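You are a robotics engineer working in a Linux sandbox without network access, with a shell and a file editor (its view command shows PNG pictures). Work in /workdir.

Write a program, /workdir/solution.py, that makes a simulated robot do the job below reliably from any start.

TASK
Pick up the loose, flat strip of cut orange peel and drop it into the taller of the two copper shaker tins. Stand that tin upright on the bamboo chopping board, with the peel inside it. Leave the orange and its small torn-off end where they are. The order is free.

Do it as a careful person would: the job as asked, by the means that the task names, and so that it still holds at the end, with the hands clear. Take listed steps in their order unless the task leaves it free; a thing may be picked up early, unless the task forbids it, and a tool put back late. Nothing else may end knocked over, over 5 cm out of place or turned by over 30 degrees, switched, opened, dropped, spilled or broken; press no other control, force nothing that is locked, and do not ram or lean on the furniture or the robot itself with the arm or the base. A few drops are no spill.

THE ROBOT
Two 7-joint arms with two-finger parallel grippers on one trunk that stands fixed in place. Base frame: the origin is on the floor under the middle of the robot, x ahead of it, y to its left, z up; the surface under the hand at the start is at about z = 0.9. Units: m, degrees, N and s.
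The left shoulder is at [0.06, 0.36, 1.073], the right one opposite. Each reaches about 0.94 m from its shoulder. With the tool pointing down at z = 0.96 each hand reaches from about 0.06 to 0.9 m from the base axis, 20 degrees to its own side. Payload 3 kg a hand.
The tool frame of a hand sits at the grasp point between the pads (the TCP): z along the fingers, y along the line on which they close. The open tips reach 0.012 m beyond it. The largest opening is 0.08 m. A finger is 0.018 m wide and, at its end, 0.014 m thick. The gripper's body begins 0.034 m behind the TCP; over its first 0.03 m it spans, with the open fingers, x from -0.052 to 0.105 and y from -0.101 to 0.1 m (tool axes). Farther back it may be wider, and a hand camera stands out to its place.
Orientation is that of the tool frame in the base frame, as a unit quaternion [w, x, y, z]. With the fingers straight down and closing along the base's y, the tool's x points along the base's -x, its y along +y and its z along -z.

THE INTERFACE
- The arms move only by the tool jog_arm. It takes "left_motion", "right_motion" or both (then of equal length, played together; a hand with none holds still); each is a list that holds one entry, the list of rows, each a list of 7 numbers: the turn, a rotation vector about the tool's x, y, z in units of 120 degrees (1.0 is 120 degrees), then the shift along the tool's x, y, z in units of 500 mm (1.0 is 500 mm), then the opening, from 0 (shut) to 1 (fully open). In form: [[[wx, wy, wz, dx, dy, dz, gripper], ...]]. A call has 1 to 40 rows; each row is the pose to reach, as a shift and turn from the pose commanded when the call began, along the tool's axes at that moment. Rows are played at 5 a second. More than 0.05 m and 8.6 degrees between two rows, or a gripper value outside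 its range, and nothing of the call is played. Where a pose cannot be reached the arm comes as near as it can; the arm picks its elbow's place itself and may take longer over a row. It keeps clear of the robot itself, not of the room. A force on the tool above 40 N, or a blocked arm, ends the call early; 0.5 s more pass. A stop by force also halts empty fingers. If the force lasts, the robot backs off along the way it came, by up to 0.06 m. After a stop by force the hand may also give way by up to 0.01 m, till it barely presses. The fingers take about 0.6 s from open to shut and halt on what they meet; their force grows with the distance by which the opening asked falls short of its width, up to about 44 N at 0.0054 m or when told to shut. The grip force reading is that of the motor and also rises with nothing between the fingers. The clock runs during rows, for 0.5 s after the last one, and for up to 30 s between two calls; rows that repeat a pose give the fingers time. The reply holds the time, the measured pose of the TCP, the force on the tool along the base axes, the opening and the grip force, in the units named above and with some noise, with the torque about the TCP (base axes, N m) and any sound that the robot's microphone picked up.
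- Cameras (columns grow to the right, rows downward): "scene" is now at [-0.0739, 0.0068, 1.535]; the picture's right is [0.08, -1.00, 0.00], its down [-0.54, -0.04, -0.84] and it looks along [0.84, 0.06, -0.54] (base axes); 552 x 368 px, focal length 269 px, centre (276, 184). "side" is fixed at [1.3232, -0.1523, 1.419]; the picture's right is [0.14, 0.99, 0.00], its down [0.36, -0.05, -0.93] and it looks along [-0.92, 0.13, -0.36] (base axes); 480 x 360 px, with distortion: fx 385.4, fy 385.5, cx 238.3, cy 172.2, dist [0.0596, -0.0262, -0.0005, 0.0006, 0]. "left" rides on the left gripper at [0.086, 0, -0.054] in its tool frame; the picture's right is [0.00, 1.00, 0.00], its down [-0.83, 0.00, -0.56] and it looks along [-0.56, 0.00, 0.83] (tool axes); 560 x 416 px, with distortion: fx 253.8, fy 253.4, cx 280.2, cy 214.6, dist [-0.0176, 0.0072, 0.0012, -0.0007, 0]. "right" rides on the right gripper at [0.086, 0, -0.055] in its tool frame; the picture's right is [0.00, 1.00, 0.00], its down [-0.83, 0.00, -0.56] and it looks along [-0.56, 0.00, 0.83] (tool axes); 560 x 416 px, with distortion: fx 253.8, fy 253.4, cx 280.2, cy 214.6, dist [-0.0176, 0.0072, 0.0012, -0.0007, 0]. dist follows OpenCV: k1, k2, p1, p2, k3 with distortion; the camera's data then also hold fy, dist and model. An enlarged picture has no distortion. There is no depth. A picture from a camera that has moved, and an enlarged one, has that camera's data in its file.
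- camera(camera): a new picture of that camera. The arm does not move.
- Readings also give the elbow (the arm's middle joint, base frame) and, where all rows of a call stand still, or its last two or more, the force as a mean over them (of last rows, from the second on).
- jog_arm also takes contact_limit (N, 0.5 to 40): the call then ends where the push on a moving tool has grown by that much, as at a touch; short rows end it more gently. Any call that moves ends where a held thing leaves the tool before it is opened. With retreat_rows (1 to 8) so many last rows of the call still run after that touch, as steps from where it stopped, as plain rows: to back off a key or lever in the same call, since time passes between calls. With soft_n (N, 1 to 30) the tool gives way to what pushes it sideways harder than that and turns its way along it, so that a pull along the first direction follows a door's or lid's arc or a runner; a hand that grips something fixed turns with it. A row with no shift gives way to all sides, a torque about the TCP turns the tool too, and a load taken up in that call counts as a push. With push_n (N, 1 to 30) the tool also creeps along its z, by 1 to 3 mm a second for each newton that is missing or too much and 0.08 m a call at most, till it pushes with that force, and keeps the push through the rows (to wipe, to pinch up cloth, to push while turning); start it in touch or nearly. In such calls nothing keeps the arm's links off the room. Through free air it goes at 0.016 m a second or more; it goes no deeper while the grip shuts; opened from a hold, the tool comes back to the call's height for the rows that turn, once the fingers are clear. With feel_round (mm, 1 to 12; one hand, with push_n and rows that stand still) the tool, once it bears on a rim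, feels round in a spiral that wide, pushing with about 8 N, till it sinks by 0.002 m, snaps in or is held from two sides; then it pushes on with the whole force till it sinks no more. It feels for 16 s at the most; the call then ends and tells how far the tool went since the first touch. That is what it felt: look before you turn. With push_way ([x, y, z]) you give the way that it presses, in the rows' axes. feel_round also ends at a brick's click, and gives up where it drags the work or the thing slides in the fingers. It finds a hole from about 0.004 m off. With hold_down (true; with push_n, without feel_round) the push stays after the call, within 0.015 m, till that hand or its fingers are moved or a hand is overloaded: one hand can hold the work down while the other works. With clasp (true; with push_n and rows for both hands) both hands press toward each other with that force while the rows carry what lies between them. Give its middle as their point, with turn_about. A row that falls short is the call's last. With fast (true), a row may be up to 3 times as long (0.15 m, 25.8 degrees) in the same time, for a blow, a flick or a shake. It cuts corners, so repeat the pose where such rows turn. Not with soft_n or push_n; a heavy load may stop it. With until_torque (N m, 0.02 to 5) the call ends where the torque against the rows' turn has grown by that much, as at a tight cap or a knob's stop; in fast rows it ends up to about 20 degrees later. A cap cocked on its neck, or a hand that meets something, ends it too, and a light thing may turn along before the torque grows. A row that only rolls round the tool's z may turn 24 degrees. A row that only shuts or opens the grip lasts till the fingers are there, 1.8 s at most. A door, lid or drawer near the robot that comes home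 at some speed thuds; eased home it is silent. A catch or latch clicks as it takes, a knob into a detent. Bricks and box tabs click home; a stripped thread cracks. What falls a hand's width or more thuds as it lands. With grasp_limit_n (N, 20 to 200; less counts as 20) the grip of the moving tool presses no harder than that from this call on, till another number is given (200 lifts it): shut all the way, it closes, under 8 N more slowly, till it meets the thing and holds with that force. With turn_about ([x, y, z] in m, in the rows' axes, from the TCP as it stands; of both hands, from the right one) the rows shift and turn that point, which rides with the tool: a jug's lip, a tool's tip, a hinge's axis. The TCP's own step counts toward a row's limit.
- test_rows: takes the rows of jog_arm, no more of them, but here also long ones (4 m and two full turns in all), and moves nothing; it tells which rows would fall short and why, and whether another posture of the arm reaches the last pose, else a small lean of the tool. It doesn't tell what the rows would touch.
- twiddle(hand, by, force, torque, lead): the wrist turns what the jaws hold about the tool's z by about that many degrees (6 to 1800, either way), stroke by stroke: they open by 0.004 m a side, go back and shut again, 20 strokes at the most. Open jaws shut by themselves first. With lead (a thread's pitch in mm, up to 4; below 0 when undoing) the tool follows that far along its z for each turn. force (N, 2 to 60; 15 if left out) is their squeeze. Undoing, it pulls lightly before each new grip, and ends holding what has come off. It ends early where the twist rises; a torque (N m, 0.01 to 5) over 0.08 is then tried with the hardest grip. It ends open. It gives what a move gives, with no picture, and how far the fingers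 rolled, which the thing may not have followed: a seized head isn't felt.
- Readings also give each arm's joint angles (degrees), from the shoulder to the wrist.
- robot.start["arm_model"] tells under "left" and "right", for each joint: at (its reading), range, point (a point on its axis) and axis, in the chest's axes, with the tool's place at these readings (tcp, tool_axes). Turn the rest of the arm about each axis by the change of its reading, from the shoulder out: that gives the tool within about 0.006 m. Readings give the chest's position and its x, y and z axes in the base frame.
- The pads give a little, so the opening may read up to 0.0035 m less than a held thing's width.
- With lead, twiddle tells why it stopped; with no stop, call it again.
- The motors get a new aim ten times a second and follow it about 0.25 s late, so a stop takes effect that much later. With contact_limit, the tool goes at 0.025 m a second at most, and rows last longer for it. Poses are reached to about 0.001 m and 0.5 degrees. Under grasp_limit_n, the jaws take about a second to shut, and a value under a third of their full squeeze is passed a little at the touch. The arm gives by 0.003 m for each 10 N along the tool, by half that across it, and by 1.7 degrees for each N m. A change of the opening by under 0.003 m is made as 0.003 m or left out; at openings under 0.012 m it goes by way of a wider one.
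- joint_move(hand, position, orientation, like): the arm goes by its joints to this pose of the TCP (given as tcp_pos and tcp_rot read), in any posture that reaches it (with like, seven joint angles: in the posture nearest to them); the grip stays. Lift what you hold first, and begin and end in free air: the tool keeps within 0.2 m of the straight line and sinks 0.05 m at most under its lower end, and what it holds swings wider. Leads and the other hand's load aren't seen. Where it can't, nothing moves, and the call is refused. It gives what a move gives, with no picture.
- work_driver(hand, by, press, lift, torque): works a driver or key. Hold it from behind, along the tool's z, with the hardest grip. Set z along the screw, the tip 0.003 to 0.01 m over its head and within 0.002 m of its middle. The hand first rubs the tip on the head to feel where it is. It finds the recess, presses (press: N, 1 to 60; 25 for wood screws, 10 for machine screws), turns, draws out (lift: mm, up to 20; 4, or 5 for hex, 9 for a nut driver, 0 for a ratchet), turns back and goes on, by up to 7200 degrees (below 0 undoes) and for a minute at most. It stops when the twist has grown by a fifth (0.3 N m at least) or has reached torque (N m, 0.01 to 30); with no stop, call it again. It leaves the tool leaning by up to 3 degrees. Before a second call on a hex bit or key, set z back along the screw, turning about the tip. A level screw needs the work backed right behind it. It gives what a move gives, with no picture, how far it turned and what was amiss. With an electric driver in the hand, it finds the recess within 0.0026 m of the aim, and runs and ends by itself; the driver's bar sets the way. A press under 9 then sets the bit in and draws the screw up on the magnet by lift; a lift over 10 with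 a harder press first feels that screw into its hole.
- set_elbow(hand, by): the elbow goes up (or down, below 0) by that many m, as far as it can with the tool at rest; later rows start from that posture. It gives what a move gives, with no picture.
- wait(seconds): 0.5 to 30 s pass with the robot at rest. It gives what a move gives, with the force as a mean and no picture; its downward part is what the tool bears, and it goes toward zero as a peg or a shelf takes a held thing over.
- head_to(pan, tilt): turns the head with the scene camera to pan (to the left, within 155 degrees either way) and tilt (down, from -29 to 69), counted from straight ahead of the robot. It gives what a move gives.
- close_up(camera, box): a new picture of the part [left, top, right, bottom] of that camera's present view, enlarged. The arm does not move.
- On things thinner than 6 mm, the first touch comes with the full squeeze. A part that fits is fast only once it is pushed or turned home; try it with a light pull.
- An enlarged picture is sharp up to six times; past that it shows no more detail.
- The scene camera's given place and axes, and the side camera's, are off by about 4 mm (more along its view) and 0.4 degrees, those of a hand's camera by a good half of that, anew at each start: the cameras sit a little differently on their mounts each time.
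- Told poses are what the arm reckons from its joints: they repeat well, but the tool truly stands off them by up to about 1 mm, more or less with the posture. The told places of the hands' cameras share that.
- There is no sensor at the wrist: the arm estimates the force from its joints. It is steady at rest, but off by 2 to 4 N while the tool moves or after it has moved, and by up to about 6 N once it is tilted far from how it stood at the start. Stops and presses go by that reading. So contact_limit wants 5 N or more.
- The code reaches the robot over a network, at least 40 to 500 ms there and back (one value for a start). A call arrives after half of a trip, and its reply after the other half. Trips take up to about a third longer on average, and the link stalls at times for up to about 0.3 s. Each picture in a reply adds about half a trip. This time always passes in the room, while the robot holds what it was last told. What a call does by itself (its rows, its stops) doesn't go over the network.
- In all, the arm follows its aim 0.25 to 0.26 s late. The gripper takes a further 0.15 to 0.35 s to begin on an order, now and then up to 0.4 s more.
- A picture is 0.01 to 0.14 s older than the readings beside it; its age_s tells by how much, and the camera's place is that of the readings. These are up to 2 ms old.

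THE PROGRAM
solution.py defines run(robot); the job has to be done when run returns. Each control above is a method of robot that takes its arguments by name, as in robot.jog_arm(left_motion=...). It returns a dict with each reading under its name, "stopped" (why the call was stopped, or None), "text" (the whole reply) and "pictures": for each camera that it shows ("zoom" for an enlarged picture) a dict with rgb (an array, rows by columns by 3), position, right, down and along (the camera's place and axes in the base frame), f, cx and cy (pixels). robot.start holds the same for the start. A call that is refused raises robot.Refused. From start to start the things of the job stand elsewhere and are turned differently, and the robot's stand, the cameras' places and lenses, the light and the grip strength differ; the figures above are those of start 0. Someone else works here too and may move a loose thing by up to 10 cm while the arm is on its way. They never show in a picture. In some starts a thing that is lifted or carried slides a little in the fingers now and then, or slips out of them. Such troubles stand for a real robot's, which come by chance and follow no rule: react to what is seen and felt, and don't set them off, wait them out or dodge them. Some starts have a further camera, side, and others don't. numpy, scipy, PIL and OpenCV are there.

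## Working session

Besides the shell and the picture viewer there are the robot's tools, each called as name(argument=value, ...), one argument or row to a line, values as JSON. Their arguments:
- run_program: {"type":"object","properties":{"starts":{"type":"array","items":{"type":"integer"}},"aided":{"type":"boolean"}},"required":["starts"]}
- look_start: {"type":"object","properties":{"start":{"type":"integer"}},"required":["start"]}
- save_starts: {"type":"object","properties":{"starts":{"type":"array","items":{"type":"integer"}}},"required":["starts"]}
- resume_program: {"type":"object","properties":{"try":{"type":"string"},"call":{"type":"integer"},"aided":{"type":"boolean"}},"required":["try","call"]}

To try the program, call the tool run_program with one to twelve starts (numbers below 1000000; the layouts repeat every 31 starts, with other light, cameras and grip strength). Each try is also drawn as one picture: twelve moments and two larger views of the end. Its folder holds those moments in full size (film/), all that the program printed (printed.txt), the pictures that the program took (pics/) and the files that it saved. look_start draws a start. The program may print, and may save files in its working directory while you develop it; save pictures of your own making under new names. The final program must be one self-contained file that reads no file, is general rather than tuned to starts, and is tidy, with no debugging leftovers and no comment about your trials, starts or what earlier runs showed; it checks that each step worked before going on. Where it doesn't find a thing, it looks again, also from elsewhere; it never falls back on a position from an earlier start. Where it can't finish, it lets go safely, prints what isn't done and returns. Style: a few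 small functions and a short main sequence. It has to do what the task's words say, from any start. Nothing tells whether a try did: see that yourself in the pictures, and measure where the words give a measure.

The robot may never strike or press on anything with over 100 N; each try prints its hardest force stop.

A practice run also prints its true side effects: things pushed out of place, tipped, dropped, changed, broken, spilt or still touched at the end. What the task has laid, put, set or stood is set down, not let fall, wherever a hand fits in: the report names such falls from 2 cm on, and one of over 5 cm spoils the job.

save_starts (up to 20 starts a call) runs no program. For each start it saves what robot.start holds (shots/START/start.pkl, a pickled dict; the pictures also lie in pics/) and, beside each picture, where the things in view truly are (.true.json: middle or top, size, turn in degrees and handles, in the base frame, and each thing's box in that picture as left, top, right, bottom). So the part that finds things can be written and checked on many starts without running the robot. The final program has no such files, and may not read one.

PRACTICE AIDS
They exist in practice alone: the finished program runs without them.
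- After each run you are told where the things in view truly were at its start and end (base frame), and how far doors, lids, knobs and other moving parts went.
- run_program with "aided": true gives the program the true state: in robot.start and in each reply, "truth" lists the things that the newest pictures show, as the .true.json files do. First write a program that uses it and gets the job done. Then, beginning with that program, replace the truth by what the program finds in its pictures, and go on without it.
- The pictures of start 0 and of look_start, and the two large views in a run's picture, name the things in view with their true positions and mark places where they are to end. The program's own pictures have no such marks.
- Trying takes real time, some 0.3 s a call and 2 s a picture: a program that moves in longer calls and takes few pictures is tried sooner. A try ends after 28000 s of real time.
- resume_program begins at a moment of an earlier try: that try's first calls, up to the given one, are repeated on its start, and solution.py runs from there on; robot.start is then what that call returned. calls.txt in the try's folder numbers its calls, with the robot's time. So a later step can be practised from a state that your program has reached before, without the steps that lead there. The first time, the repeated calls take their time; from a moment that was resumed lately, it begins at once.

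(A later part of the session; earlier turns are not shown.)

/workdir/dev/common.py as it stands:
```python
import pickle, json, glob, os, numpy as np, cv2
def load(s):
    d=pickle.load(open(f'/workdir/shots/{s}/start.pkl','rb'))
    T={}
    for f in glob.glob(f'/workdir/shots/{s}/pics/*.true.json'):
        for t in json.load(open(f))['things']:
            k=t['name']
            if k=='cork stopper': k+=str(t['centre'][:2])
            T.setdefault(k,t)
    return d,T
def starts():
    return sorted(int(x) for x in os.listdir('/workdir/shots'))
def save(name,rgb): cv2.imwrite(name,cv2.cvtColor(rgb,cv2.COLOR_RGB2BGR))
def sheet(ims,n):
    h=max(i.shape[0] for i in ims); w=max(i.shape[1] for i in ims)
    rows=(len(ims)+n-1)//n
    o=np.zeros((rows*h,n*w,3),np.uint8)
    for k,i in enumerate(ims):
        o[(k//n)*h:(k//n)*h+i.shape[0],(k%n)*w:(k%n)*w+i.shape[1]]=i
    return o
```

View /workdir/dev/s.png

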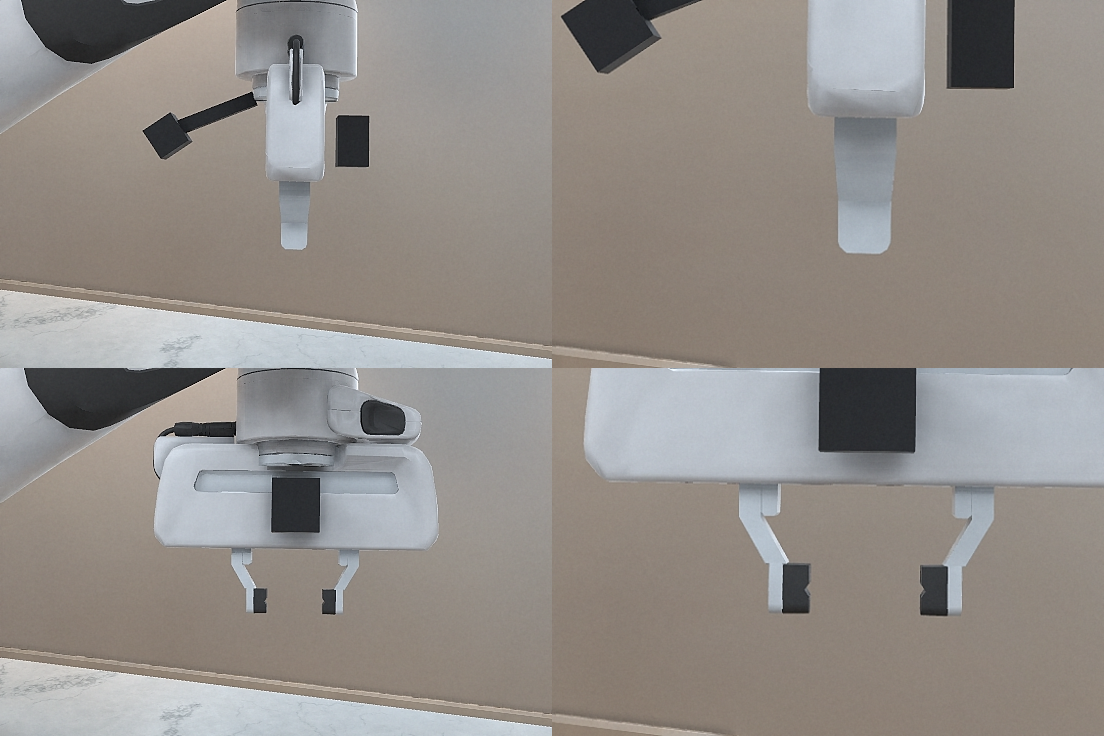

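```bash
cd /workdir && cat > solution.py <<'E'
import pickle, numpy as np, cv2
from scipy.spatial.transform import Rotation as Rot
DOWN=np.diag([-1.,1,-1]); UP=np.array([0,0,1.])
def aim(yaw=0,lean=0,roll=0): return Rot.from_euler('ZYX',[yaw,lean,roll],degrees=True).as_matrix()@DOWN
LOG=[]; T={}
def note(r):
    for t in r.get('truth',[]) or []: 
        old=T.get(t['name'])
        if old and 'centre' in t and 'cork' not in t['name'] and np.linalg.norm(np.subtract(old['centre'],t['centre']))>0.002: print('   TRUTH',t['name'],old['centre'],'->',t['centre'],t.get('tilt'),t.get('corners',''))
        T[t['name']]=t
def look(robot,cam,tag):
    r=robot.camera(camera=cam); note(r)
    LOG.append(dict(tag=tag,cam=cam,pic=r['pictures'][cam],truth=dict(T),r={k:v for k,v in r.items() if k!='pictures'}))
    pickle.dump(LOG,open('log.pkl','wb'))
    return r
class Arm:
    def __init__(s,robot,side):
        s.robot,s.side,s.grip=robot,side,1.0; s.read(robot.start)
    def read(s,r):
        w,x,y,z=r[s.side+'_tcp_rot']; s.r=r
        s.p,s.R=np.array(r[s.side+'_tcp_pos']),Rot.from_quat([x,y,z,w]).as_matrix()
        s.opening=r[s.side+'_opening']; note(r)
    def rows(s,p,R,step):
        d=s.R.T@(np.array(p)-s.p); w=Rot.from_matrix(s.R.T@R).as_rotvec(degrees=True)
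        n=int(min(40,max(1,np.ceil(1.5*np.linalg.norm(d)/step),np.ceil(1.5*np.linalg.norm(w)/8))))
        return [[*map(float,w*u/120),*map(float,d*u/.5),s.grip] for u in [3*t*t-2*t**3 for t in np.arange(1,n+1)/n]]
    def move(s,p,R=None,step=0.045,**kw):
        R=s.R if R is None else R
        s.read(s.robot.jog_arm(**{s.side+'_motion':[s.rows(p,R,step)]},**kw)); r=s.r
        print(s.side,'t',r['time_s'],np.round(s.p,4),'err',round(np.linalg.norm(s.p-p),4),round(np.degrees(Rot.from_matrix(s.R.T@R).magnitude()),1),'F',r[s.side+'_contact_force'],'o',s.opening,r[s.side+'_grip_force'],(r['stopped'] or '')[:70],[l for l in r['text'].split('\n') if 'sound' in l or 'heard' in l])
    def jaws(s,o,**kw):
        s.grip=o/0.08
        s.read(s.robot.jog_arm(**{s.side+'_motion':[[[0,0,0,0,0,0,s.grip]]*3]},**kw)); r=s.r
        print(s.side,'jaws',o,s.opening,r[s.side+'_grip_force'],r[s.side+'_contact_force'],r['stopped'],[l for l in r['text'].split('\n') if 'sound' in l or 'heard' in l])
def run(robot):
    L,R=Arm(robot,'left'),Arm(robot,'right')
    robot.head_to(pan=-10,tilt=42)
    L.move([0.56,0.27,1.28],aim(0,10)); R.move([0.52,-0.30,1.33],aim(0,15))
    for c in ['scene','left','right']: look(robot,c,'survey')
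    N='large copper shaker tin'
    rim=lambda: np.array(T[N]['centre'])+[0,0,0.088]
    for k in range(3):
        c=rim()
        R.grip=0.5
        R.move(c+[0,-0.044,0.14],aim(0,0,0)); look(robot,'right','tin_high')
        c=rim()
        R.move(c+[0,-0.048,0.05],aim(0,0,5)); look(robot,'right','tin_hover')
        if np.linalg.norm(c-rim())<0.004: break
    R.move(c+[0,-0.0435,-0.016],step=0.02); look(robot,'right','tin_in')
    R.jaws(0); look(robot,'right','tin_held')
    R.move(R.p+[0,0,0.045],step=0.015); look(robot,'right','tin_lift')
    b=np.array(T['chopping board']['top'])+[-0.072,-0.09,0]
    R.move([b[0],b[1]-0.0435,R.p[2]],step=0.025); look(robot,'right','tin_carry'); look(robot,'scene','tin_carry')
    R.move(R.p-[0,0,0.04],step=0.004,contact_limit=5)
    R.jaws(0.03); R.move(R.p+[0,-0.005,0.07]); look(robot,'right','tin_set')
    R.move([0.45,-0.25,1.3],aim())
    L.move([0.60,0.17,1.25],aim(0,10)); look(robot,'left','board'); look(robot,'scene','board')
    for k in range(3):
        c=np.array(T['orange peel']['centre'])
        L.grip=0.7
        L.move(c+[0.04,0,0.16],aim(0,15)); look(robot,'left','peel_high')
        c=np.array(T['orange peel']['centre']); q=np.array(T['orange peel']['corners'])
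        u=(q[2]+q[3]-q[0]-q[1]); yaw=(np.degrees(np.arctan2(u[1],u[0]))+90)%180-90; u/=np.linalg.norm(u)
        print('yaw',yaw)
        L.move(c+0.015*u+[0,0,0.06],aim(yaw,20)); look(robot,'left','peel_hover')
        if np.linalg.norm(c-T['orange peel']['centre'])<0.004: break
    print(robot.test_rows(left_motion=[L.rows([0.9,0.1,1.0],L.R,0.1)]))
    g=c+0.005*u
    L.move([g[0],g[1],0.945],step=0.02)
    L.move([g[0],g[1],0.925],step=0.002,contact_limit=5)
    L.move(L.p+[0,0,0.001]); look(robot,'left','peel_in')
    L.jaws(0,grasp_limit_n=20); look(robot,'left','peel_held')
    L.move(L.p+[0.01,0,0.06],step=0.02); look(robot,'left','peel_lift')
    c=rim()
    L.move([L.p[0]-0.03,L.p[1],c[2]+0.06],aim(0,10),step=0.03); look(robot,'left','peel_up')
    L.move(c+[0,0,0.06],aim(0,0),step=0.03); look(robot,'left','peel_over')
    L.move(c+[0,0,0.0],step=0.02)
    L.jaws(0.045)
    L.move(c+[0,0,0.06]); L.grip=1
    L.move(c+[0.06,0,0.12],aim(0,20)); look(robot,'left','inside')
    L.move([0.5,0.3,1.3],aim())
E
```

```text
(no output)
```

run_program(
  starts=[0],
  aided=true,
)

```text
start 0: the program ran to its end; ended at 61 s after 50 calls; force stops 0; side effects: none; picture: runs/005_start0/film.png
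truly, at the start (base frame, m): orange peel middle [0.701, 0.151, 0.923]; large copper shaker tin middle [0.551, -0.19, 0.988], turned -89.0 degrees; chopping board top [0.628, 0.142, 0.918], turned 88.0 degrees; cork stopper middle [0.75, -0.139, 1.158], turned 129.0 degrees; bitters cap middle [0.67, -0.146, 1.062], turned 112.0 degrees; cork stopper middle [0.854, -0.209, 1.158], turned 142.0 degrees; bitters bottle middle [0.67, -0.146, 0.984], turned 112.0 degrees; gilt glass mug middle [0.686, -0.344, 0.946], turned 18.0 degrees; gilt rocks glass middle [0.535, -0.45, 0.946], turned 110.0 degrees; rye whiskey bottle middle [0.75, -0.139, 1.029], turned 129.0 degrees; tall copper jigger middle [0.65, -0.515, 0.961], turned 90.0 degrees; small copper shaker tin middle [0.525, -0.565, 0.964], turned 90.0 degrees; part-peeled orange middle [0.641, 0.187, 0.955], turned 90.0 degrees; half-lifted orange peel middle [0.668, 0.163, 0.968], turned 90.0 degrees; torn orange end middle [0.582, -0.067, 0.917], turned 90.0 degrees
truly, at the end (base frame, m): orange peel middle [0.559, 0.055, 0.939]; large copper shaker tin middle [0.557, 0.049, 1.007], turned -89.0 degrees; chopping board top [0.628, 0.142, 0.918], turned 88.0 degrees; bitters cap middle [0.67, -0.146, 1.062], turned 112.0 degrees; cork stopper middle [0.75, -0.139, 1.158], turned 129.0 degrees; part-peeled orange middle [0.641, 0.187, 0.955], turned 90.0 degrees; half-lifted orange peel middle [0.668, 0.163, 0.968], turned 90.0 degrees; bitters bottle middle [0.67, -0.146, 0.984], turned 112.0 degrees; cork stopper middle [0.854, -0.209, 1.158], turned 142.0 degrees; gilt rocks glass middle [0.535, -0.45, 0.946], turned 110.0 degrees; bamboo chopping board middle [0.628, 0.142, 0.909], turned 88.0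 degrees; gilt glass mug middle [0.686, -0.344, 0.946], turned 18.0 degrees; rye whiskey bottle middle [0.75, -0.139, 1.029], turned 129.0 degrees; torn orange end middle [0.582, -0.067, 0.917], turned 90.0 degrees
truly, parts that move: syrup pump slides from 0 (shut) to 13 (open) mm: -0 at the start, -0 to -0 on the way, -0 at the end
 'tilt': 0, 'foot_top_z': [0.9, 1.158]}, {'name': 'cork stopper', 'centre': [0.854, -0.209, 1.158], 'size': [0.035, 0.035, 0.032], 'yaw': 142.0, 'tilt': 0, 'foot_top_z': [1.141, 1.174]}, {'name': 'gilt rocks glass', 'centre': [0.535, -0.45, 0.946], 'size': [0.082, 0.08, 0.092], 'yaw': 110.0, 'tilt': 0, 'foot_top_z': [0.9, 0.992]}, {'name': 'gilt glass mug', 'centre': [0.686, -0.344, 0.946], 'size': [0.12, 0.08, 0.092], 'yaw': 18.0, 'tilt': 0, 'foot_top_z': [0.9, 0.992]}], 'pictures': {}}
left t 36.5 [0.7061 0.153  0.9449] err 0.0005 0.1 F [-1.6, 0.8, -1.5] o 0.056 0.1  []
left t 39.5 [0.7064 0.1529 0.9332] err 0.0082 0.1 F [-1.5, 1.9, -1.7] o 0.056 0.0 stopped in row 12 (left hand): the force on the tool changed by as muc []
left t 40.4 [0.7063 0.1529 0.9341] err 0.0001 0.1 F [-1.2, 2.2, -2.9] o 0.056 0.0  []
   TRUTH orange peel [0.701, 0.151, 0.923] -> [0.701, 0.149, 0.925] None [[0.671, 0.149, 0.928], [0.676, 0.128, 0.928], [0.732, 0.154, 0.928], [0.726, 0.168, 0.924]]
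left jaws 0 0.0 32.0 [-4.0, 0.7, 9.5] None []
   TRUTH orange peel [0.701, 0.149, 0.925] -> [0.711, 0.15, 0.974] None [[0.681, 0.148, 0.975], [0.687, 0.128, 0.973], [0.742, 0.156, 0.977], [0.735, 0.17, 0.975]]
left t 47.0 [0.716  0.152  0.9936] err 0.0068 0.2 F [-1.1, 2.7, -2.0] o 0.0 30.1  []
   TRUTH orange peel [0.711, 0.15, 0.974] -> [0.686, 0.151, 1.134] None [[0.653, 0.149, 1.127], [0.665, 0.131, 1.13], [0.716, 0.15, 1.144], [0.712, 0.165, 1.142]]
left t 49.7 [0.6861 0.1519 1.1554] err 0.0004 0.3 F [-0.6, 1.3, -1.7] o 0.0 32.0  []
   TRUTH orange peel [0.686, 0.151, 1.134] -> [0.56, 0.049, 1.133] None [[0.53, 0.046, 1.12], [0.542, 0.028, 1.124], [0.588, 0.048, 1.148], [0.584, 0.063, 1.146]]
left t 52.4 [0.5569 0.0497 1.1537] err 0.0015 0.4 F [0.5, 0.5, -0.5] o 0.0 29.9  []
   TRUTH orange peel [0.56, 0.049, 1.133] -> [0.56, 0.047, 1.074] None [[0.531, 0.052, 1.065], [0.532, 0.032, 1.063], [0.588, 0.046, 1.088], [0.585, 0.06, 1.086]]
left t 54.3 [0.5566 0.0484 1.0953] err 0.0008 0.1 F [-1.4, 2.2, -0.1] o 0.0 30.3  []
   TRUTH orange peel [0.56, 0.047, 1.074] -> [0.559, 0.055, 0.94] None [[0.533, 0.06, 0.925], [0.541, 0.035, 0.928], [0.584, 0.044, 0.956], [0.58, 0.069, 0.958]]
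left jaws 0.045 0.0444 0.1 [-1.4, 2.1, -0.2] None []
left t 57.0 [0.5567 0.0494 1.1556] err 0.0008 0.0 F [-2.7, 0.5, -0.9] o 0.0444 0.0  []
left t 58.5 [0.6167 0.0493 1.2155] err 0.0007 0.5 F [-0.9, 2.0, -1.5] o 0.0794 0.1  []
left t 61.4 [0.5004 0.3003 1.2996] err 0.0006 0.5 F [0.1, -0.1, 0.3] o 0.0794 0.0  []
```

```bash
cd /workdir && cut -c1-260 runs/005_start0/printed.txt | head -32; cat > dev/show.py <<'E'
import sys
from common import *
def show(run,tags,n=3,out='s.png',scale=1):
    L=pickle.load(open(f'/workdir/runs/{run}/log.pkl','rb'))
    ims=[]
    for e in L:
        if tags and not any(e['tag'].startswith(t) for t in tags): continue
        im=np.ascontiguousarray(e['pic']['rgb']).copy()
        if scale!=1: im=cv2.resize(im,None,fx=scale,fy=scale,interpolation=cv2.INTER_AREA)
        cv2.putText(im,e['tag']+' '+e['cam'],(4,14),0,.5,(0,255,0),1); ims.append(im)
    save('/workdir/dev/'+out,sheet(ims,n))
if __name__=='__main__': show(sys.argv[1],sys.argv[2:])
E
cd dev && python3 show.py 005_start0 peel board inside
```

```text
left t 2.9 [0.5604 0.27   1.2796] err 0.0006 0.3 F [-0.7, 1.8, -1.3] o 0.0801 0.1  []
right t 4.2 [ 0.5204 -0.2999  1.3298] err 0.0005 0.3 F [0.4, 0.7, 1.4] o 0.0801 0.0  []
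right t 6.6 [ 0.5502 -0.2339  1.2162] err 0.0008 0.5 F [-0.6, 0.6, 0.9] o 0.0399 0.0  []
right t 8.3 [ 0.5512 -0.2379  1.1253] err 0.0007 0.4 F [0.4, 0.8, 0.9] o 0.0399 0.1  []
right t 10.2 [ 0.5507 -0.2342  1.0606] err 0.001 0.1 F [-0.8, 0.8, 0.2] o 0.0399 0.0  []
   TRUTH large copper shaker tin [0.551, -0.19, 0.988] -> [0.551, -0.192, 0.988] 0 
right jaws 0 0.0049 43.9 [-0.3, 1.1, 1.0] None []
   TRUTH large copper shaker tin [0.551, -0.192, 0.988] -> [0.551, -0.193, 1.033] 1 
right t 14.1 [ 0.5508 -0.234   1.1059] err 0.0002 0.5 F [-0.9, -0.6, -2.0] o 0.0049 44.1  []
   TRUTH large copper shaker tin [0.551, -0.193, 1.033] -> [0.557, 0.05, 1.033] 1 
right t 18.0 [0.557  0.009  1.1065] err 0.0013 0.3 F [1.5, -0.6, -2.3] o 0.0049 44.0  []
   TRUTH large copper shaker tin [0.557, 0.05, 1.033] -> [0.557, 0.05, 1.007] 1 
right t 21.6 [0.5569 0.0081 1.08  ] err 0.0135 0.0 F [0.8, 0.5, -2.4] o 0.0049 43.4 stopped in row 12 (right hand): the force on the tool changed by as mu []
right jaws 0.03 0.0297 0.0 [0.9, 0.7, -0.7] None []
right t 24.2 [0.5572 0.0037 1.1495] err 0.0008 0.0 F [0.4, -0.8, 0.8] o 0.0297 0.1  []
right t 27.3 [ 0.4498 -0.2496  1.3007] err 0.0008 0.2 F [-0.4, 1.1, 0.7] o 0.0297 0.1  []
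left t 29.5 [0.5993 0.1711 1.2503] err 0.0013 0.2 F [-0.4, 0.1, -1.2] o 0.0801 0.1  []
left t 32.2 [0.742  0.1515 1.0841] err 0.0016 0.5 F [-1.7, 1.7, -0.9] o 0.056 0.0  []
yaw 21.801409486351815
left t 34.9 [0.7146 0.1561 0.9828] err 0.0006 0.2 F [-1.3, 2.5, -1.0] o 0.056 0.0  []
{'stopped': None, 'text': 'left hand would fall short: row 2, 3 (row 2: the arm is stretched; short by 0.095 m and 0.0 degrees; no clear posture reaches the last pose from here)', 'left hand would fall short': 'row 2, 3 (row 2: the arm is stretched; short by 0
left t 36.5 [0.7061 0.153  0.9449] err 0.0005 0.1 F [-1.6, 0.8, -1.5] o 0.056 0.1  []
left t 39.5 [0.7064 0.1529 0.9332] err 0.0082 0.1 F [-1.5, 1.9, -1.7] o 0.056 0.0 stopped in row 12 (left hand): the force on the tool changed by as muc []
left t 40.4 [0.7063 0.1529 0.9341] err 0.0001 0.1 F [-1.2, 2.2, -2.9] o 0.056 0.0  []
   TRUTH orange peel [0.701, 0.151, 0.923] -> [0.701, 0.149, 0.925] None [[0.671, 0.149, 0.928], [0.676, 0.128, 0.928], [0.732, 0.154, 0.928], [0.726, 0.168, 0.924]]
left jaws 0 0.0 32.0 [-4.0, 0.7, 9.5] None []
   TRUTH orange peel [0.701, 0.149, 0.925] -> [0.711, 0.15, 0.974] None [[0.681, 0.148, 0.975], [0.687, 0.128, 0.973], [0.742, 0.156, 0.977], [0.735, 0.17, 0.975]]
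left t 47.0 [0.716  0.152  0.9936] err 0.0068 0.2 F [-1.1, 2.7, -2.0] o 0.0 30.1  []
   TRUTH orange peel [0.711, 0.15, 0.974] -> [0.686, 0.151, 1.134] None [[0.653, 0.149, 1.127], [0.665, 0.131, 1.13], [0.716, 0.15, 1.144], [0.712, 0.165, 1.142]]
left t 49.7 [0.6861 0.1519 1.1554] err 0.0004 0.3 F [-0.6, 1.3, -1.7] o 0.0 32.0  []
   TRUTH orange peel [0.686, 0.151, 1.134] -> [0.56, 0.049, 1.133] None [[0.53, 0.046, 1.12], [0.542, 0.028, 1.124], [0.588, 0.048, 1.148], [0.584, 0.063, 1.146]]
left t 52.4 [0.5569 0.0497 1.1537] err 0.0015 0.4 F [0.5, 0.5, -0.5] o 0.0 29.9  []
```

View /workdir/dev/s.png

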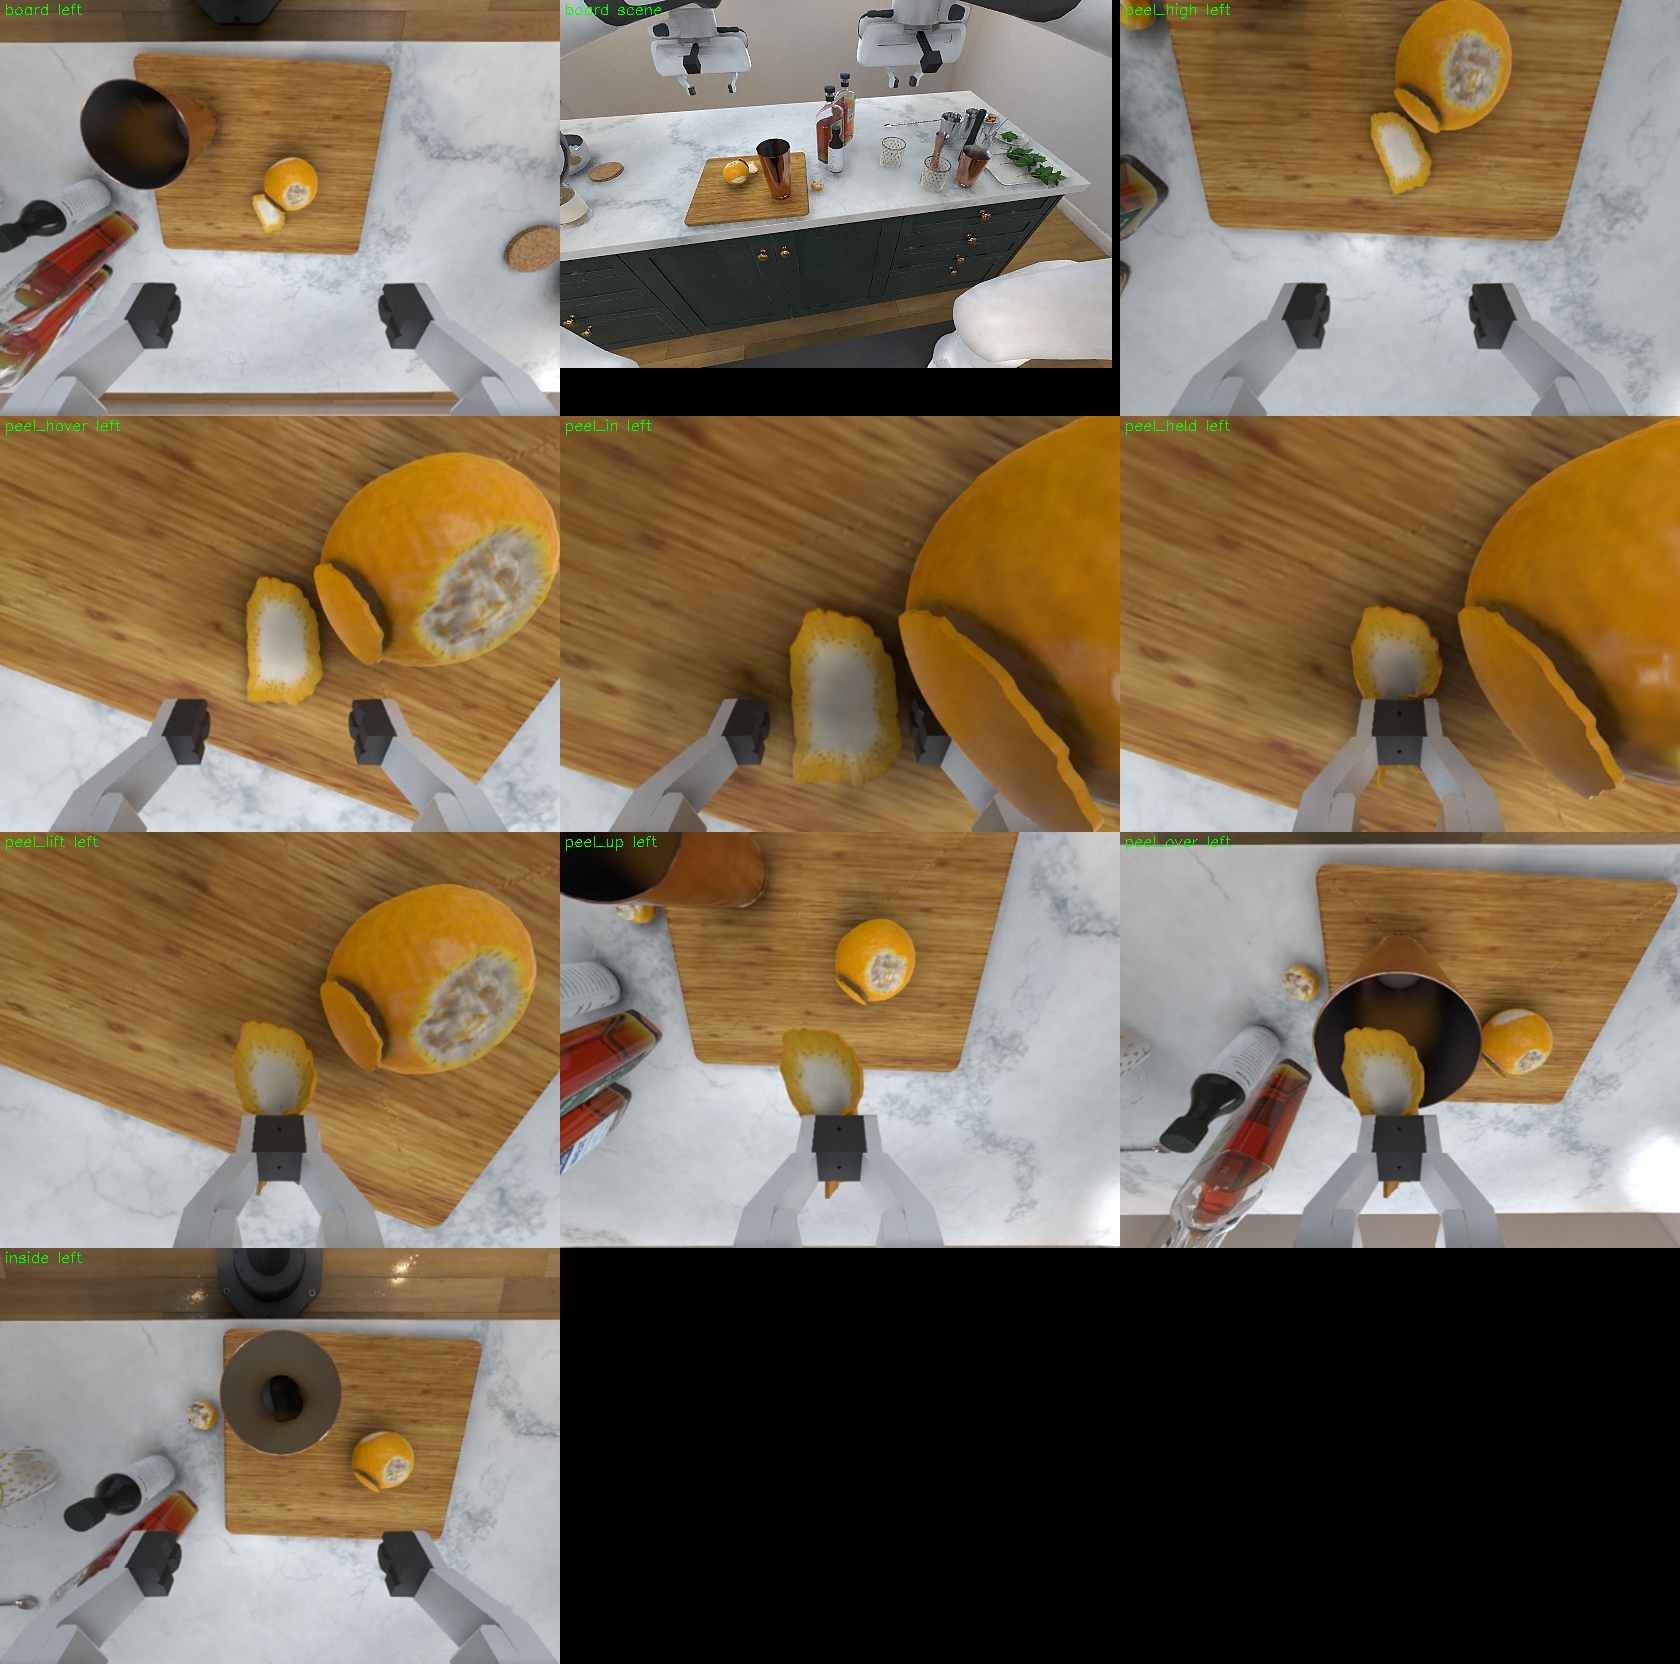

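```bash
cd /workdir && sed -n 28,45p runs/005_start0/calls.txt; cp solution.py dev/aided1.py; python3 - <<'E'
s=open('solution.py').read()
s=s[:s.index('def run(robot)')]
open('dev/lib1.py','w').write(s)
s+='''
def zoom(robot,cam,p,half,tag):
    c=robot.start['pictures'][cam] if cam in robot.start['pictures'] and cam=='side' else robot.camera(camera=cam)['pictures'][cam]
    d=np.array(p)-c['position']; z=d@c['along']
    u,v=c['cx']+c['f']*(d@c['right'])/z, c['cy']+c['f']*(d@c['down'])/z
    h=half*c['f']/z
    r=robot.close_up(camera=cam,box=[int(u-h*1.33),int(v-h),int(u+h*1.33),int(v+h)]); note(r)
    LOG.append(dict(tag=tag,cam=cam,pic=r['pictures']['zoom'],truth=dict(T)))
    pickle.dump(LOG,open('log.pkl','wb'))
def run(robot):
    L=Arm(robot,'left')
    c=np.array(T['orange peel']['centre']); yaw=17; u=np.array([np.cos(np.radians(yaw)),np.sin(np.radians(yaw)),0])
    L.grip=0.7
    L.move(c+0.015*u+[0,0,0.06],aim(yaw,20))
    g=c+0.005*u
    L.move([g[0],g[1],0.940],step=0.02)
    L.move([g[0],g[1],0.925],step=0.002,contact_limit=5)
    L.move(L.p+[0,0,0.0005])
    zoom(robot,'side',c+[0,0,0.01],0.035,'in')
    z0=L.p.copy()
    for o in [0.030,0.025,0.020,0.015]:
        L.jaws(o); print(L.p)
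        zoom(robot,'side',c+[0,0,0.01],0.035,'o%.3f'%o)
        L.move(z0+[0,0,0.015],step=0.01)
        zoom(robot,'side',c+[0,0,0.01],0.035,'lift%.3f'%o)
        L.move(z0,step=0.01)
    L.move(z0+[0,0,0.05],step=0.01)
    look(robot,'left','up')
    for k in range(3):
        L.move(z0+[0,0,0.2]); L.move(z0+[0,0,0.05])
    look(robot,'left','up')
'''
open('solution.py','w').write(s)
E
```

```text
28 32.2 s jog_arm
29 32.4 s camera
30 34.9 s jog_arm
31 35.0 s camera
32 35.2 s test_rows
33 36.5 s jog_arm
34 39.5 s jog_arm
35 40.4 s jog_arm
36 40.6 s camera
37 45.2 s jog_arm
38 45.3 s camera
39 47.0 s jog_arm
40 47.2 s camera
41 49.7 s jog_arm
42 49.9 s camera
43 52.4 s jog_arm
44 52.5 s camera
45 54.3 s jog_arm
```

run_program(
  starts=[0],
  aided=true,
)

```text
start 0: the program ran to its end; ended at 39 s after 34 calls; force stops 0; side effects: peel is still touched; picture: runs/006_start0/film.png
truly, at the start (base frame, m): orange peel middle [0.701, 0.151, 0.923]; large copper shaker tin middle [0.551, -0.19, 0.988], turned -89.0 degrees; chopping board top [0.628, 0.142, 0.918], turned 88.0 degrees; cork stopper middle [0.75, -0.139, 1.158], turned 129.0 degrees; bitters cap middle [0.67, -0.146, 1.062], turned 112.0 degrees; cork stopper middle [0.854, -0.209, 1.158], turned 142.0 degrees; bitters bottle middle [0.67, -0.146, 0.984], turned 112.0 degrees; gilt glass mug middle [0.686, -0.344, 0.946], turned 18.0 degrees; gilt rocks glass middle [0.535, -0.45, 0.946], turned 110.0 degrees; rye whiskey bottle middle [0.75, -0.139, 1.029], turned 129.0 degrees; tall copper jigger middle [0.65, -0.515, 0.961], turned 90.0 degrees; small copper shaker tin middle [0.525, -0.565, 0.964], turned 90.0 degrees; part-peeled orange middle [0.641, 0.187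, 0.955], turned 90.0 degrees; half-lifted orange peel middle [0.668, 0.163, 0.968], turned 90.0 degrees; torn orange end middle [0.582, -0.067, 0.917], turned 90.0 degrees
truly, at the end (base frame, m): orange peel middle [0.704, 0.147, 0.961]; large copper shaker tin middle [0.551, -0.19, 0.988], turned -89.0 degrees; chopping board top [0.628, 0.142, 0.918], turned 88.0 degrees; half-lifted orange peel middle [0.668, 0.163, 0.968], turned 90.0 degrees; part-peeled orange middle [0.641, 0.187, 0.955], turned 90.0 degrees; bamboo chopping board middle [0.628, 0.142, 0.909], turned 88.0 degrees; torn orange end middle [0.582, -0.067, 0.917], turned 90.0 degrees; rye whiskey bottle middle [0.75, -0.139, 1.029], turned 129.0 degrees; bitters bottle middle [0.67, -0.146, 0.984], turned 112.0 degrees; cork stopper middle [0.75, -0.139, 1.158], turned 129.0 degrees; bitters cap middle [0.67, -0.146, 1.062], turned 112.0 degrees; cork stopper middle [0.854, -0.209, 1.158], turned 142.0 degrees; wheat whiskey bottle middle [0.854, -0.209, 1.029], turned 142.0 degrees; gilt glass mug middle [0.686, -0.344, 0.946], turned 18.0 degrees; gilt rocks glass middle [0.535, -0.45, 0.946], turned 110.0 degrees; tall copper jigger middle [0.65, -0.515, 0.961], turned 90.0 degrees
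 the held thing left the tool; the commanded pose is now the measured one []
[0.7062 0.153  0.9404]
   TRUTH orange peel [0.702, 0.148, 0.923] -> [0.703, 0.148, 0.925] None [[0.673, 0.146, 0.923], [0.679, 0.125, 0.921], [0.735, 0.153, 0.928], [0.727, 0.168, 0.928]]
left t 24.7 [0.7064 0.1522 0.9456] err 0.0024 0.0 F [-0.5, 2.1, -3.2] o 0.015 1.3 stopped in row 2 (left hand): the held thing left the tool; the comman []
   TRUTH orange peel [0.703, 0.148, 0.925] -> [0.703, 0.148, 0.923] None [[0.673, 0.145, 0.923], [0.68, 0.125, 0.925], [0.733, 0.146, 0.929], [0.727, 0.169, 0.923]]
left t 26.1 [0.7064 0.1533 0.9385] err 0.0057 0.3 F [-1.9, 4.1, 8.2] o 0.0157 4.6  []
   TRUTH orange peel [0.703, 0.148, 0.923] -> [0.703, 0.147, 0.943] None [[0.672, 0.145, 0.941], [0.679, 0.124, 0.939], [0.733, 0.145, 0.95], [0.726, 0.167, 0.948]]
left t 27.6 [0.7051 0.1519 0.9646] err 0.0183 0.2 F [0.8, 1.9, -3.9] o 0.015 1.3 stopped in row 5 (left hand): the held thing left the tool; the comman []
   TRUTH orange peel [0.703, 0.147, 0.943] -> [0.704, 0.148, 1.111] None [[0.673, 0.146, 1.108], [0.68, 0.126, 1.105], [0.734, 0.146, 1.118], [0.727, 0.168, 1.116]]
left t 29.6 [0.7063 0.153  1.1323] err 0.001 0.0 F [-2.9, 2.1, -1.0] o 0.015 1.2  []
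   TRUTH orange peel [0.704, 0.148, 1.111] -> [0.703, 0.146, 0.962] None [[0.672, 0.144, 0.96], [0.679, 0.124, 0.957], [0.732, 0.144, 0.969], [0.726, 0.167, 0.967]]
left t 31.3 [0.7053 0.1515 0.9836] err 0.0012 0.1 F [-1.5, 1.8, -2.3] o 0.015 1.4  []
   TRUTH orange peel [0.703, 0.146, 0.962] -> [0.703, 0.148, 1.111] None [[0.673, 0.145, 1.109], [0.679, 0.125, 1.106], [0.733, 0.146, 1.118], [0.726, 0.168, 1.116]]
left t 33.1 [0.7057 0.1527 1.1328] err 0.0003 0.0 F [-1.6, 1.5, -1.5] o 0.015 1.1  []
   TRUTH orange peel [0.703, 0.148, 1.111] -> [0.703, 0.147, 0.961] None [[0.673, 0.145, 0.959], [0.68, 0.125, 0.956], [0.733, 0.145, 0.968], [0.727, 0.167, 0.966]]
left t 34.8 [0.7061 0.1521 0.9827] err 0.0005 0.0 F [-1.3, 3.2, -1.1] o 0.015 0.8  []
   TRUTH orange peel [0.703, 0.147, 0.961] -> [0.703, 0.148, 1.112] None [[0.672, 0.146, 1.109], [0.679, 0.126, 1.106], [0.732, 0.146, 1.118], [0.726, 0.168, 1.116]]
left t 36.6 [0.7051 0.1533 1.133 ] err 0.0011 0.1 F [-1.9, 1.9, -2.3] o 0.015 1.0  []
   TRUTH orange peel [0.703, 0.148, 1.112] -> [0.704, 0.147, 0.961] None [[0.673, 0.145, 0.959], [0.68, 0.125, 0.956], [0.733, 0.145, 0.968], [0.727, 0.167, 0.966]]
left t 38.5 [0.7061 0.1522 0.9829] err 0.0004 0.2 F [-1.3, 1.9, -3.0] o 0.015 1.4  []
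```

```bash
cd /workdir && cut -c1-230 runs/006_start0/printed.txt | head -36; cd dev;  python3 show.py 006_start0
```

```text
left t 3.8 [0.7154 0.1551 0.9832] err 0.0004 0.5 F [-0.8, 3.8, 0.8] o 0.056 0.0  []
left t 5.3 [0.7058 0.1525 0.9397] err 0.0003 0.0 F [1.1, 1.3, -0.7] o 0.056 0.0  []
left t 7.8 [0.7058 0.1525 0.9329] err 0.0079 0.5 F [0.9, 1.2, -0.8] o 0.056 0.0 stopped in row 9 (left hand): the force on the tool changed by as much []
left t 8.6 [0.7058 0.1524 0.9329] err 0.0005 0.0 F [0.8, 1.1, -0.9] o 0.056 0.1  []
left jaws 0.03 0.0294 2.7 [0.3, 1.3, 0.9] stopped in row 1 (left hand): the held thing left the tool; the commanded pose is now the measured one []
[0.7056 0.1519 0.9375]
   TRUTH orange peel [0.7, 0.15, 0.922] -> [0.7, 0.151, 0.929] None [[0.67, 0.152, 0.927], [0.674, 0.131, 0.93], [0.731, 0.145, 0.931], [0.726, 0.169, 0.93]]
left t 11.8 [0.7058 0.1531 0.9465] err 0.0016 0.1 F [0.4, 1.3, -3.1] o 0.029 1.0  []
   TRUTH orange peel [0.7, 0.151, 0.929] -> [0.701, 0.15, 0.922] None [[0.67, 0.151, 0.923], [0.675, 0.13, 0.926], [0.732, 0.144, 0.923], [0.726, 0.168, 0.922]]
left t 13.4 [0.7063 0.1519 0.9361] err 0.0033 0.2 F [0.3, 3.1, 3.8] o 0.0297 4.6  []
left jaws 0.025 0.0255 3.0 [-0.2, 1.5, 1.6] stopped in row 1 (left hand): the held thing left the tool; the commanded pose is now the measured one []
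[0.7067 0.1523 0.9396]
   TRUTH orange peel [0.701, 0.15, 0.923] -> [0.701, 0.15, 0.928] None [[0.67, 0.151, 0.926], [0.674, 0.13, 0.929], [0.731, 0.144, 0.929], [0.726, 0.167, 0.929]]
left t 16.2 [0.706  0.1523 0.9467] err 0.0012 0.1 F [-0.5, 1.3, -2.7] o 0.0248 0.8  []
   TRUTH orange peel [0.7, 0.15, 0.928] -> [0.7, 0.15, 0.922] None [[0.67, 0.151, 0.923], [0.674, 0.131, 0.926], [0.732, 0.143, 0.921], [0.726, 0.168, 0.923]]
left t 17.7 [0.7059 0.1521 0.9373] err 0.0044 0.2 F [-0.5, 1.8, 7.6] o 0.0255 4.8  []
left jaws 0.02 0.0206 3.0 [-1.1, 2.3, 2.8] stopped in row 1 (left hand): the held thing left the tool; the commanded pose is now the measured one []
[0.7059 0.1534 0.94  ]
   TRUTH orange peel [0.701, 0.15, 0.923] -> [0.702, 0.149, 0.925] None [[0.671, 0.148, 0.923], [0.677, 0.128, 0.921], [0.732, 0.145, 0.93], [0.727, 0.167, 0.928]]
left t 20.6 [0.7063 0.1521 0.9453] err 0.0027 0.1 F [-0.9, 2.5, -3.2] o 0.0199 0.8 stopped in row 2 (left hand): the held thing left the tool; the comman []
   TRUTH orange peel [0.702, 0.149, 0.924] -> [0.702, 0.148, 0.922] None [[0.671, 0.148, 0.923], [0.677, 0.127, 0.926], [0.733, 0.144, 0.926], [0.727, 0.168, 0.923]]
left t 21.9 [0.7063 0.1532 0.9379] err 0.0051 0.2 F [-0.9, 3.4, 6.7] o 0.0206 3.7  []
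left jaws 0.015 0.0154 3.1 [-1.6, 2.4, 2.0] stopped in row 1 (left hand): the held thing left the tool; the commanded pose is now the measured one []
[0.7062 0.153  0.9404]
   TRUTH orange peel [0.702, 0.148, 0.923] -> [0.703, 0.148, 0.925] None [[0.673, 0.146, 0.923], [0.679, 0.125, 0.921], [0.735, 0.153, 0.928], [0.727, 0.168, 0.928]]
left t 24.7 [0.7064 0.1522 0.9456] err 0.0024 0.0 F [-0.5, 2.1, -3.2] o 0.015 1.3 stopped in row 2 (left hand): the held thing left the tool; the comman []
   TRUTH orange peel [0.703, 0.148, 0.925] -> [0.703, 0.148, 0.923] None [[0.673, 0.145, 0.923], [0.68, 0.125, 0.925], [0.733, 0.146, 0.929], [0.727, 0.169, 0.923]]
left t 26.1 [0.7064 0.1533 0.9385] err 0.0057 0.3 F [-1.9, 4.1, 8.2] o 0.0157 4.6  []
   TRUTH orange peel [0.703, 0.148, 0.923] -> [0.703, 0.147, 0.943] None [[0.672, 0.145, 0.941], [0.679, 0.124, 0.939], [0.733, 0.145, 0.95], [0.726, 0.167, 0.948]]
left t 27.6 [0.7051 0.1519 0.9646] err 0.0183 0.2 F [0.8, 1.9, -3.9] o 0.015 1.3 stopped in row 5 (left hand): the held thing left the tool; the comman []
   TRUTH orange peel [0.703, 0.147, 0.943] -> [0.704, 0.148, 1.111] None [[0.673, 0.146, 1.108], [0.68, 0.126, 1.105], [0.734, 0.146, 1.118], [0.727, 0.168, 1.116]]
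left t 29.6 [0.7063 0.153  1.1323] err 0.001 0.0 F [-2.9, 2.1, -1.0] o 0.015 1.2  []
   TRUTH orange peel [0.704, 0.148, 1.111] -> [0.703, 0.146, 0.962] None [[0.672, 0.144, 0.96], [0.679, 0.124, 0.957], [0.732, 0.144, 0.969], [0.726, 0.167, 0.967]]
left t 31.3 [0.7053 0.1515 0.9836] err 0.0012 0.1 F [-1.5, 1.8, -2.3] o 0.015 1.4  []
   TRUTH orange peel [0.703, 0.146, 0.962] -> [0.703, 0.148, 1.111] None [[0.673, 0.145, 1.109], [0.679, 0.125, 1.106], [0.733, 0.146, 1.118], [0.726, 0.168, 1.116]]
left t 33.1 [0.7057 0.1527 1.1328] err 0.0003 0.0 F [-1.6, 1.5, -1.5] o 0.015 1.1  []
```

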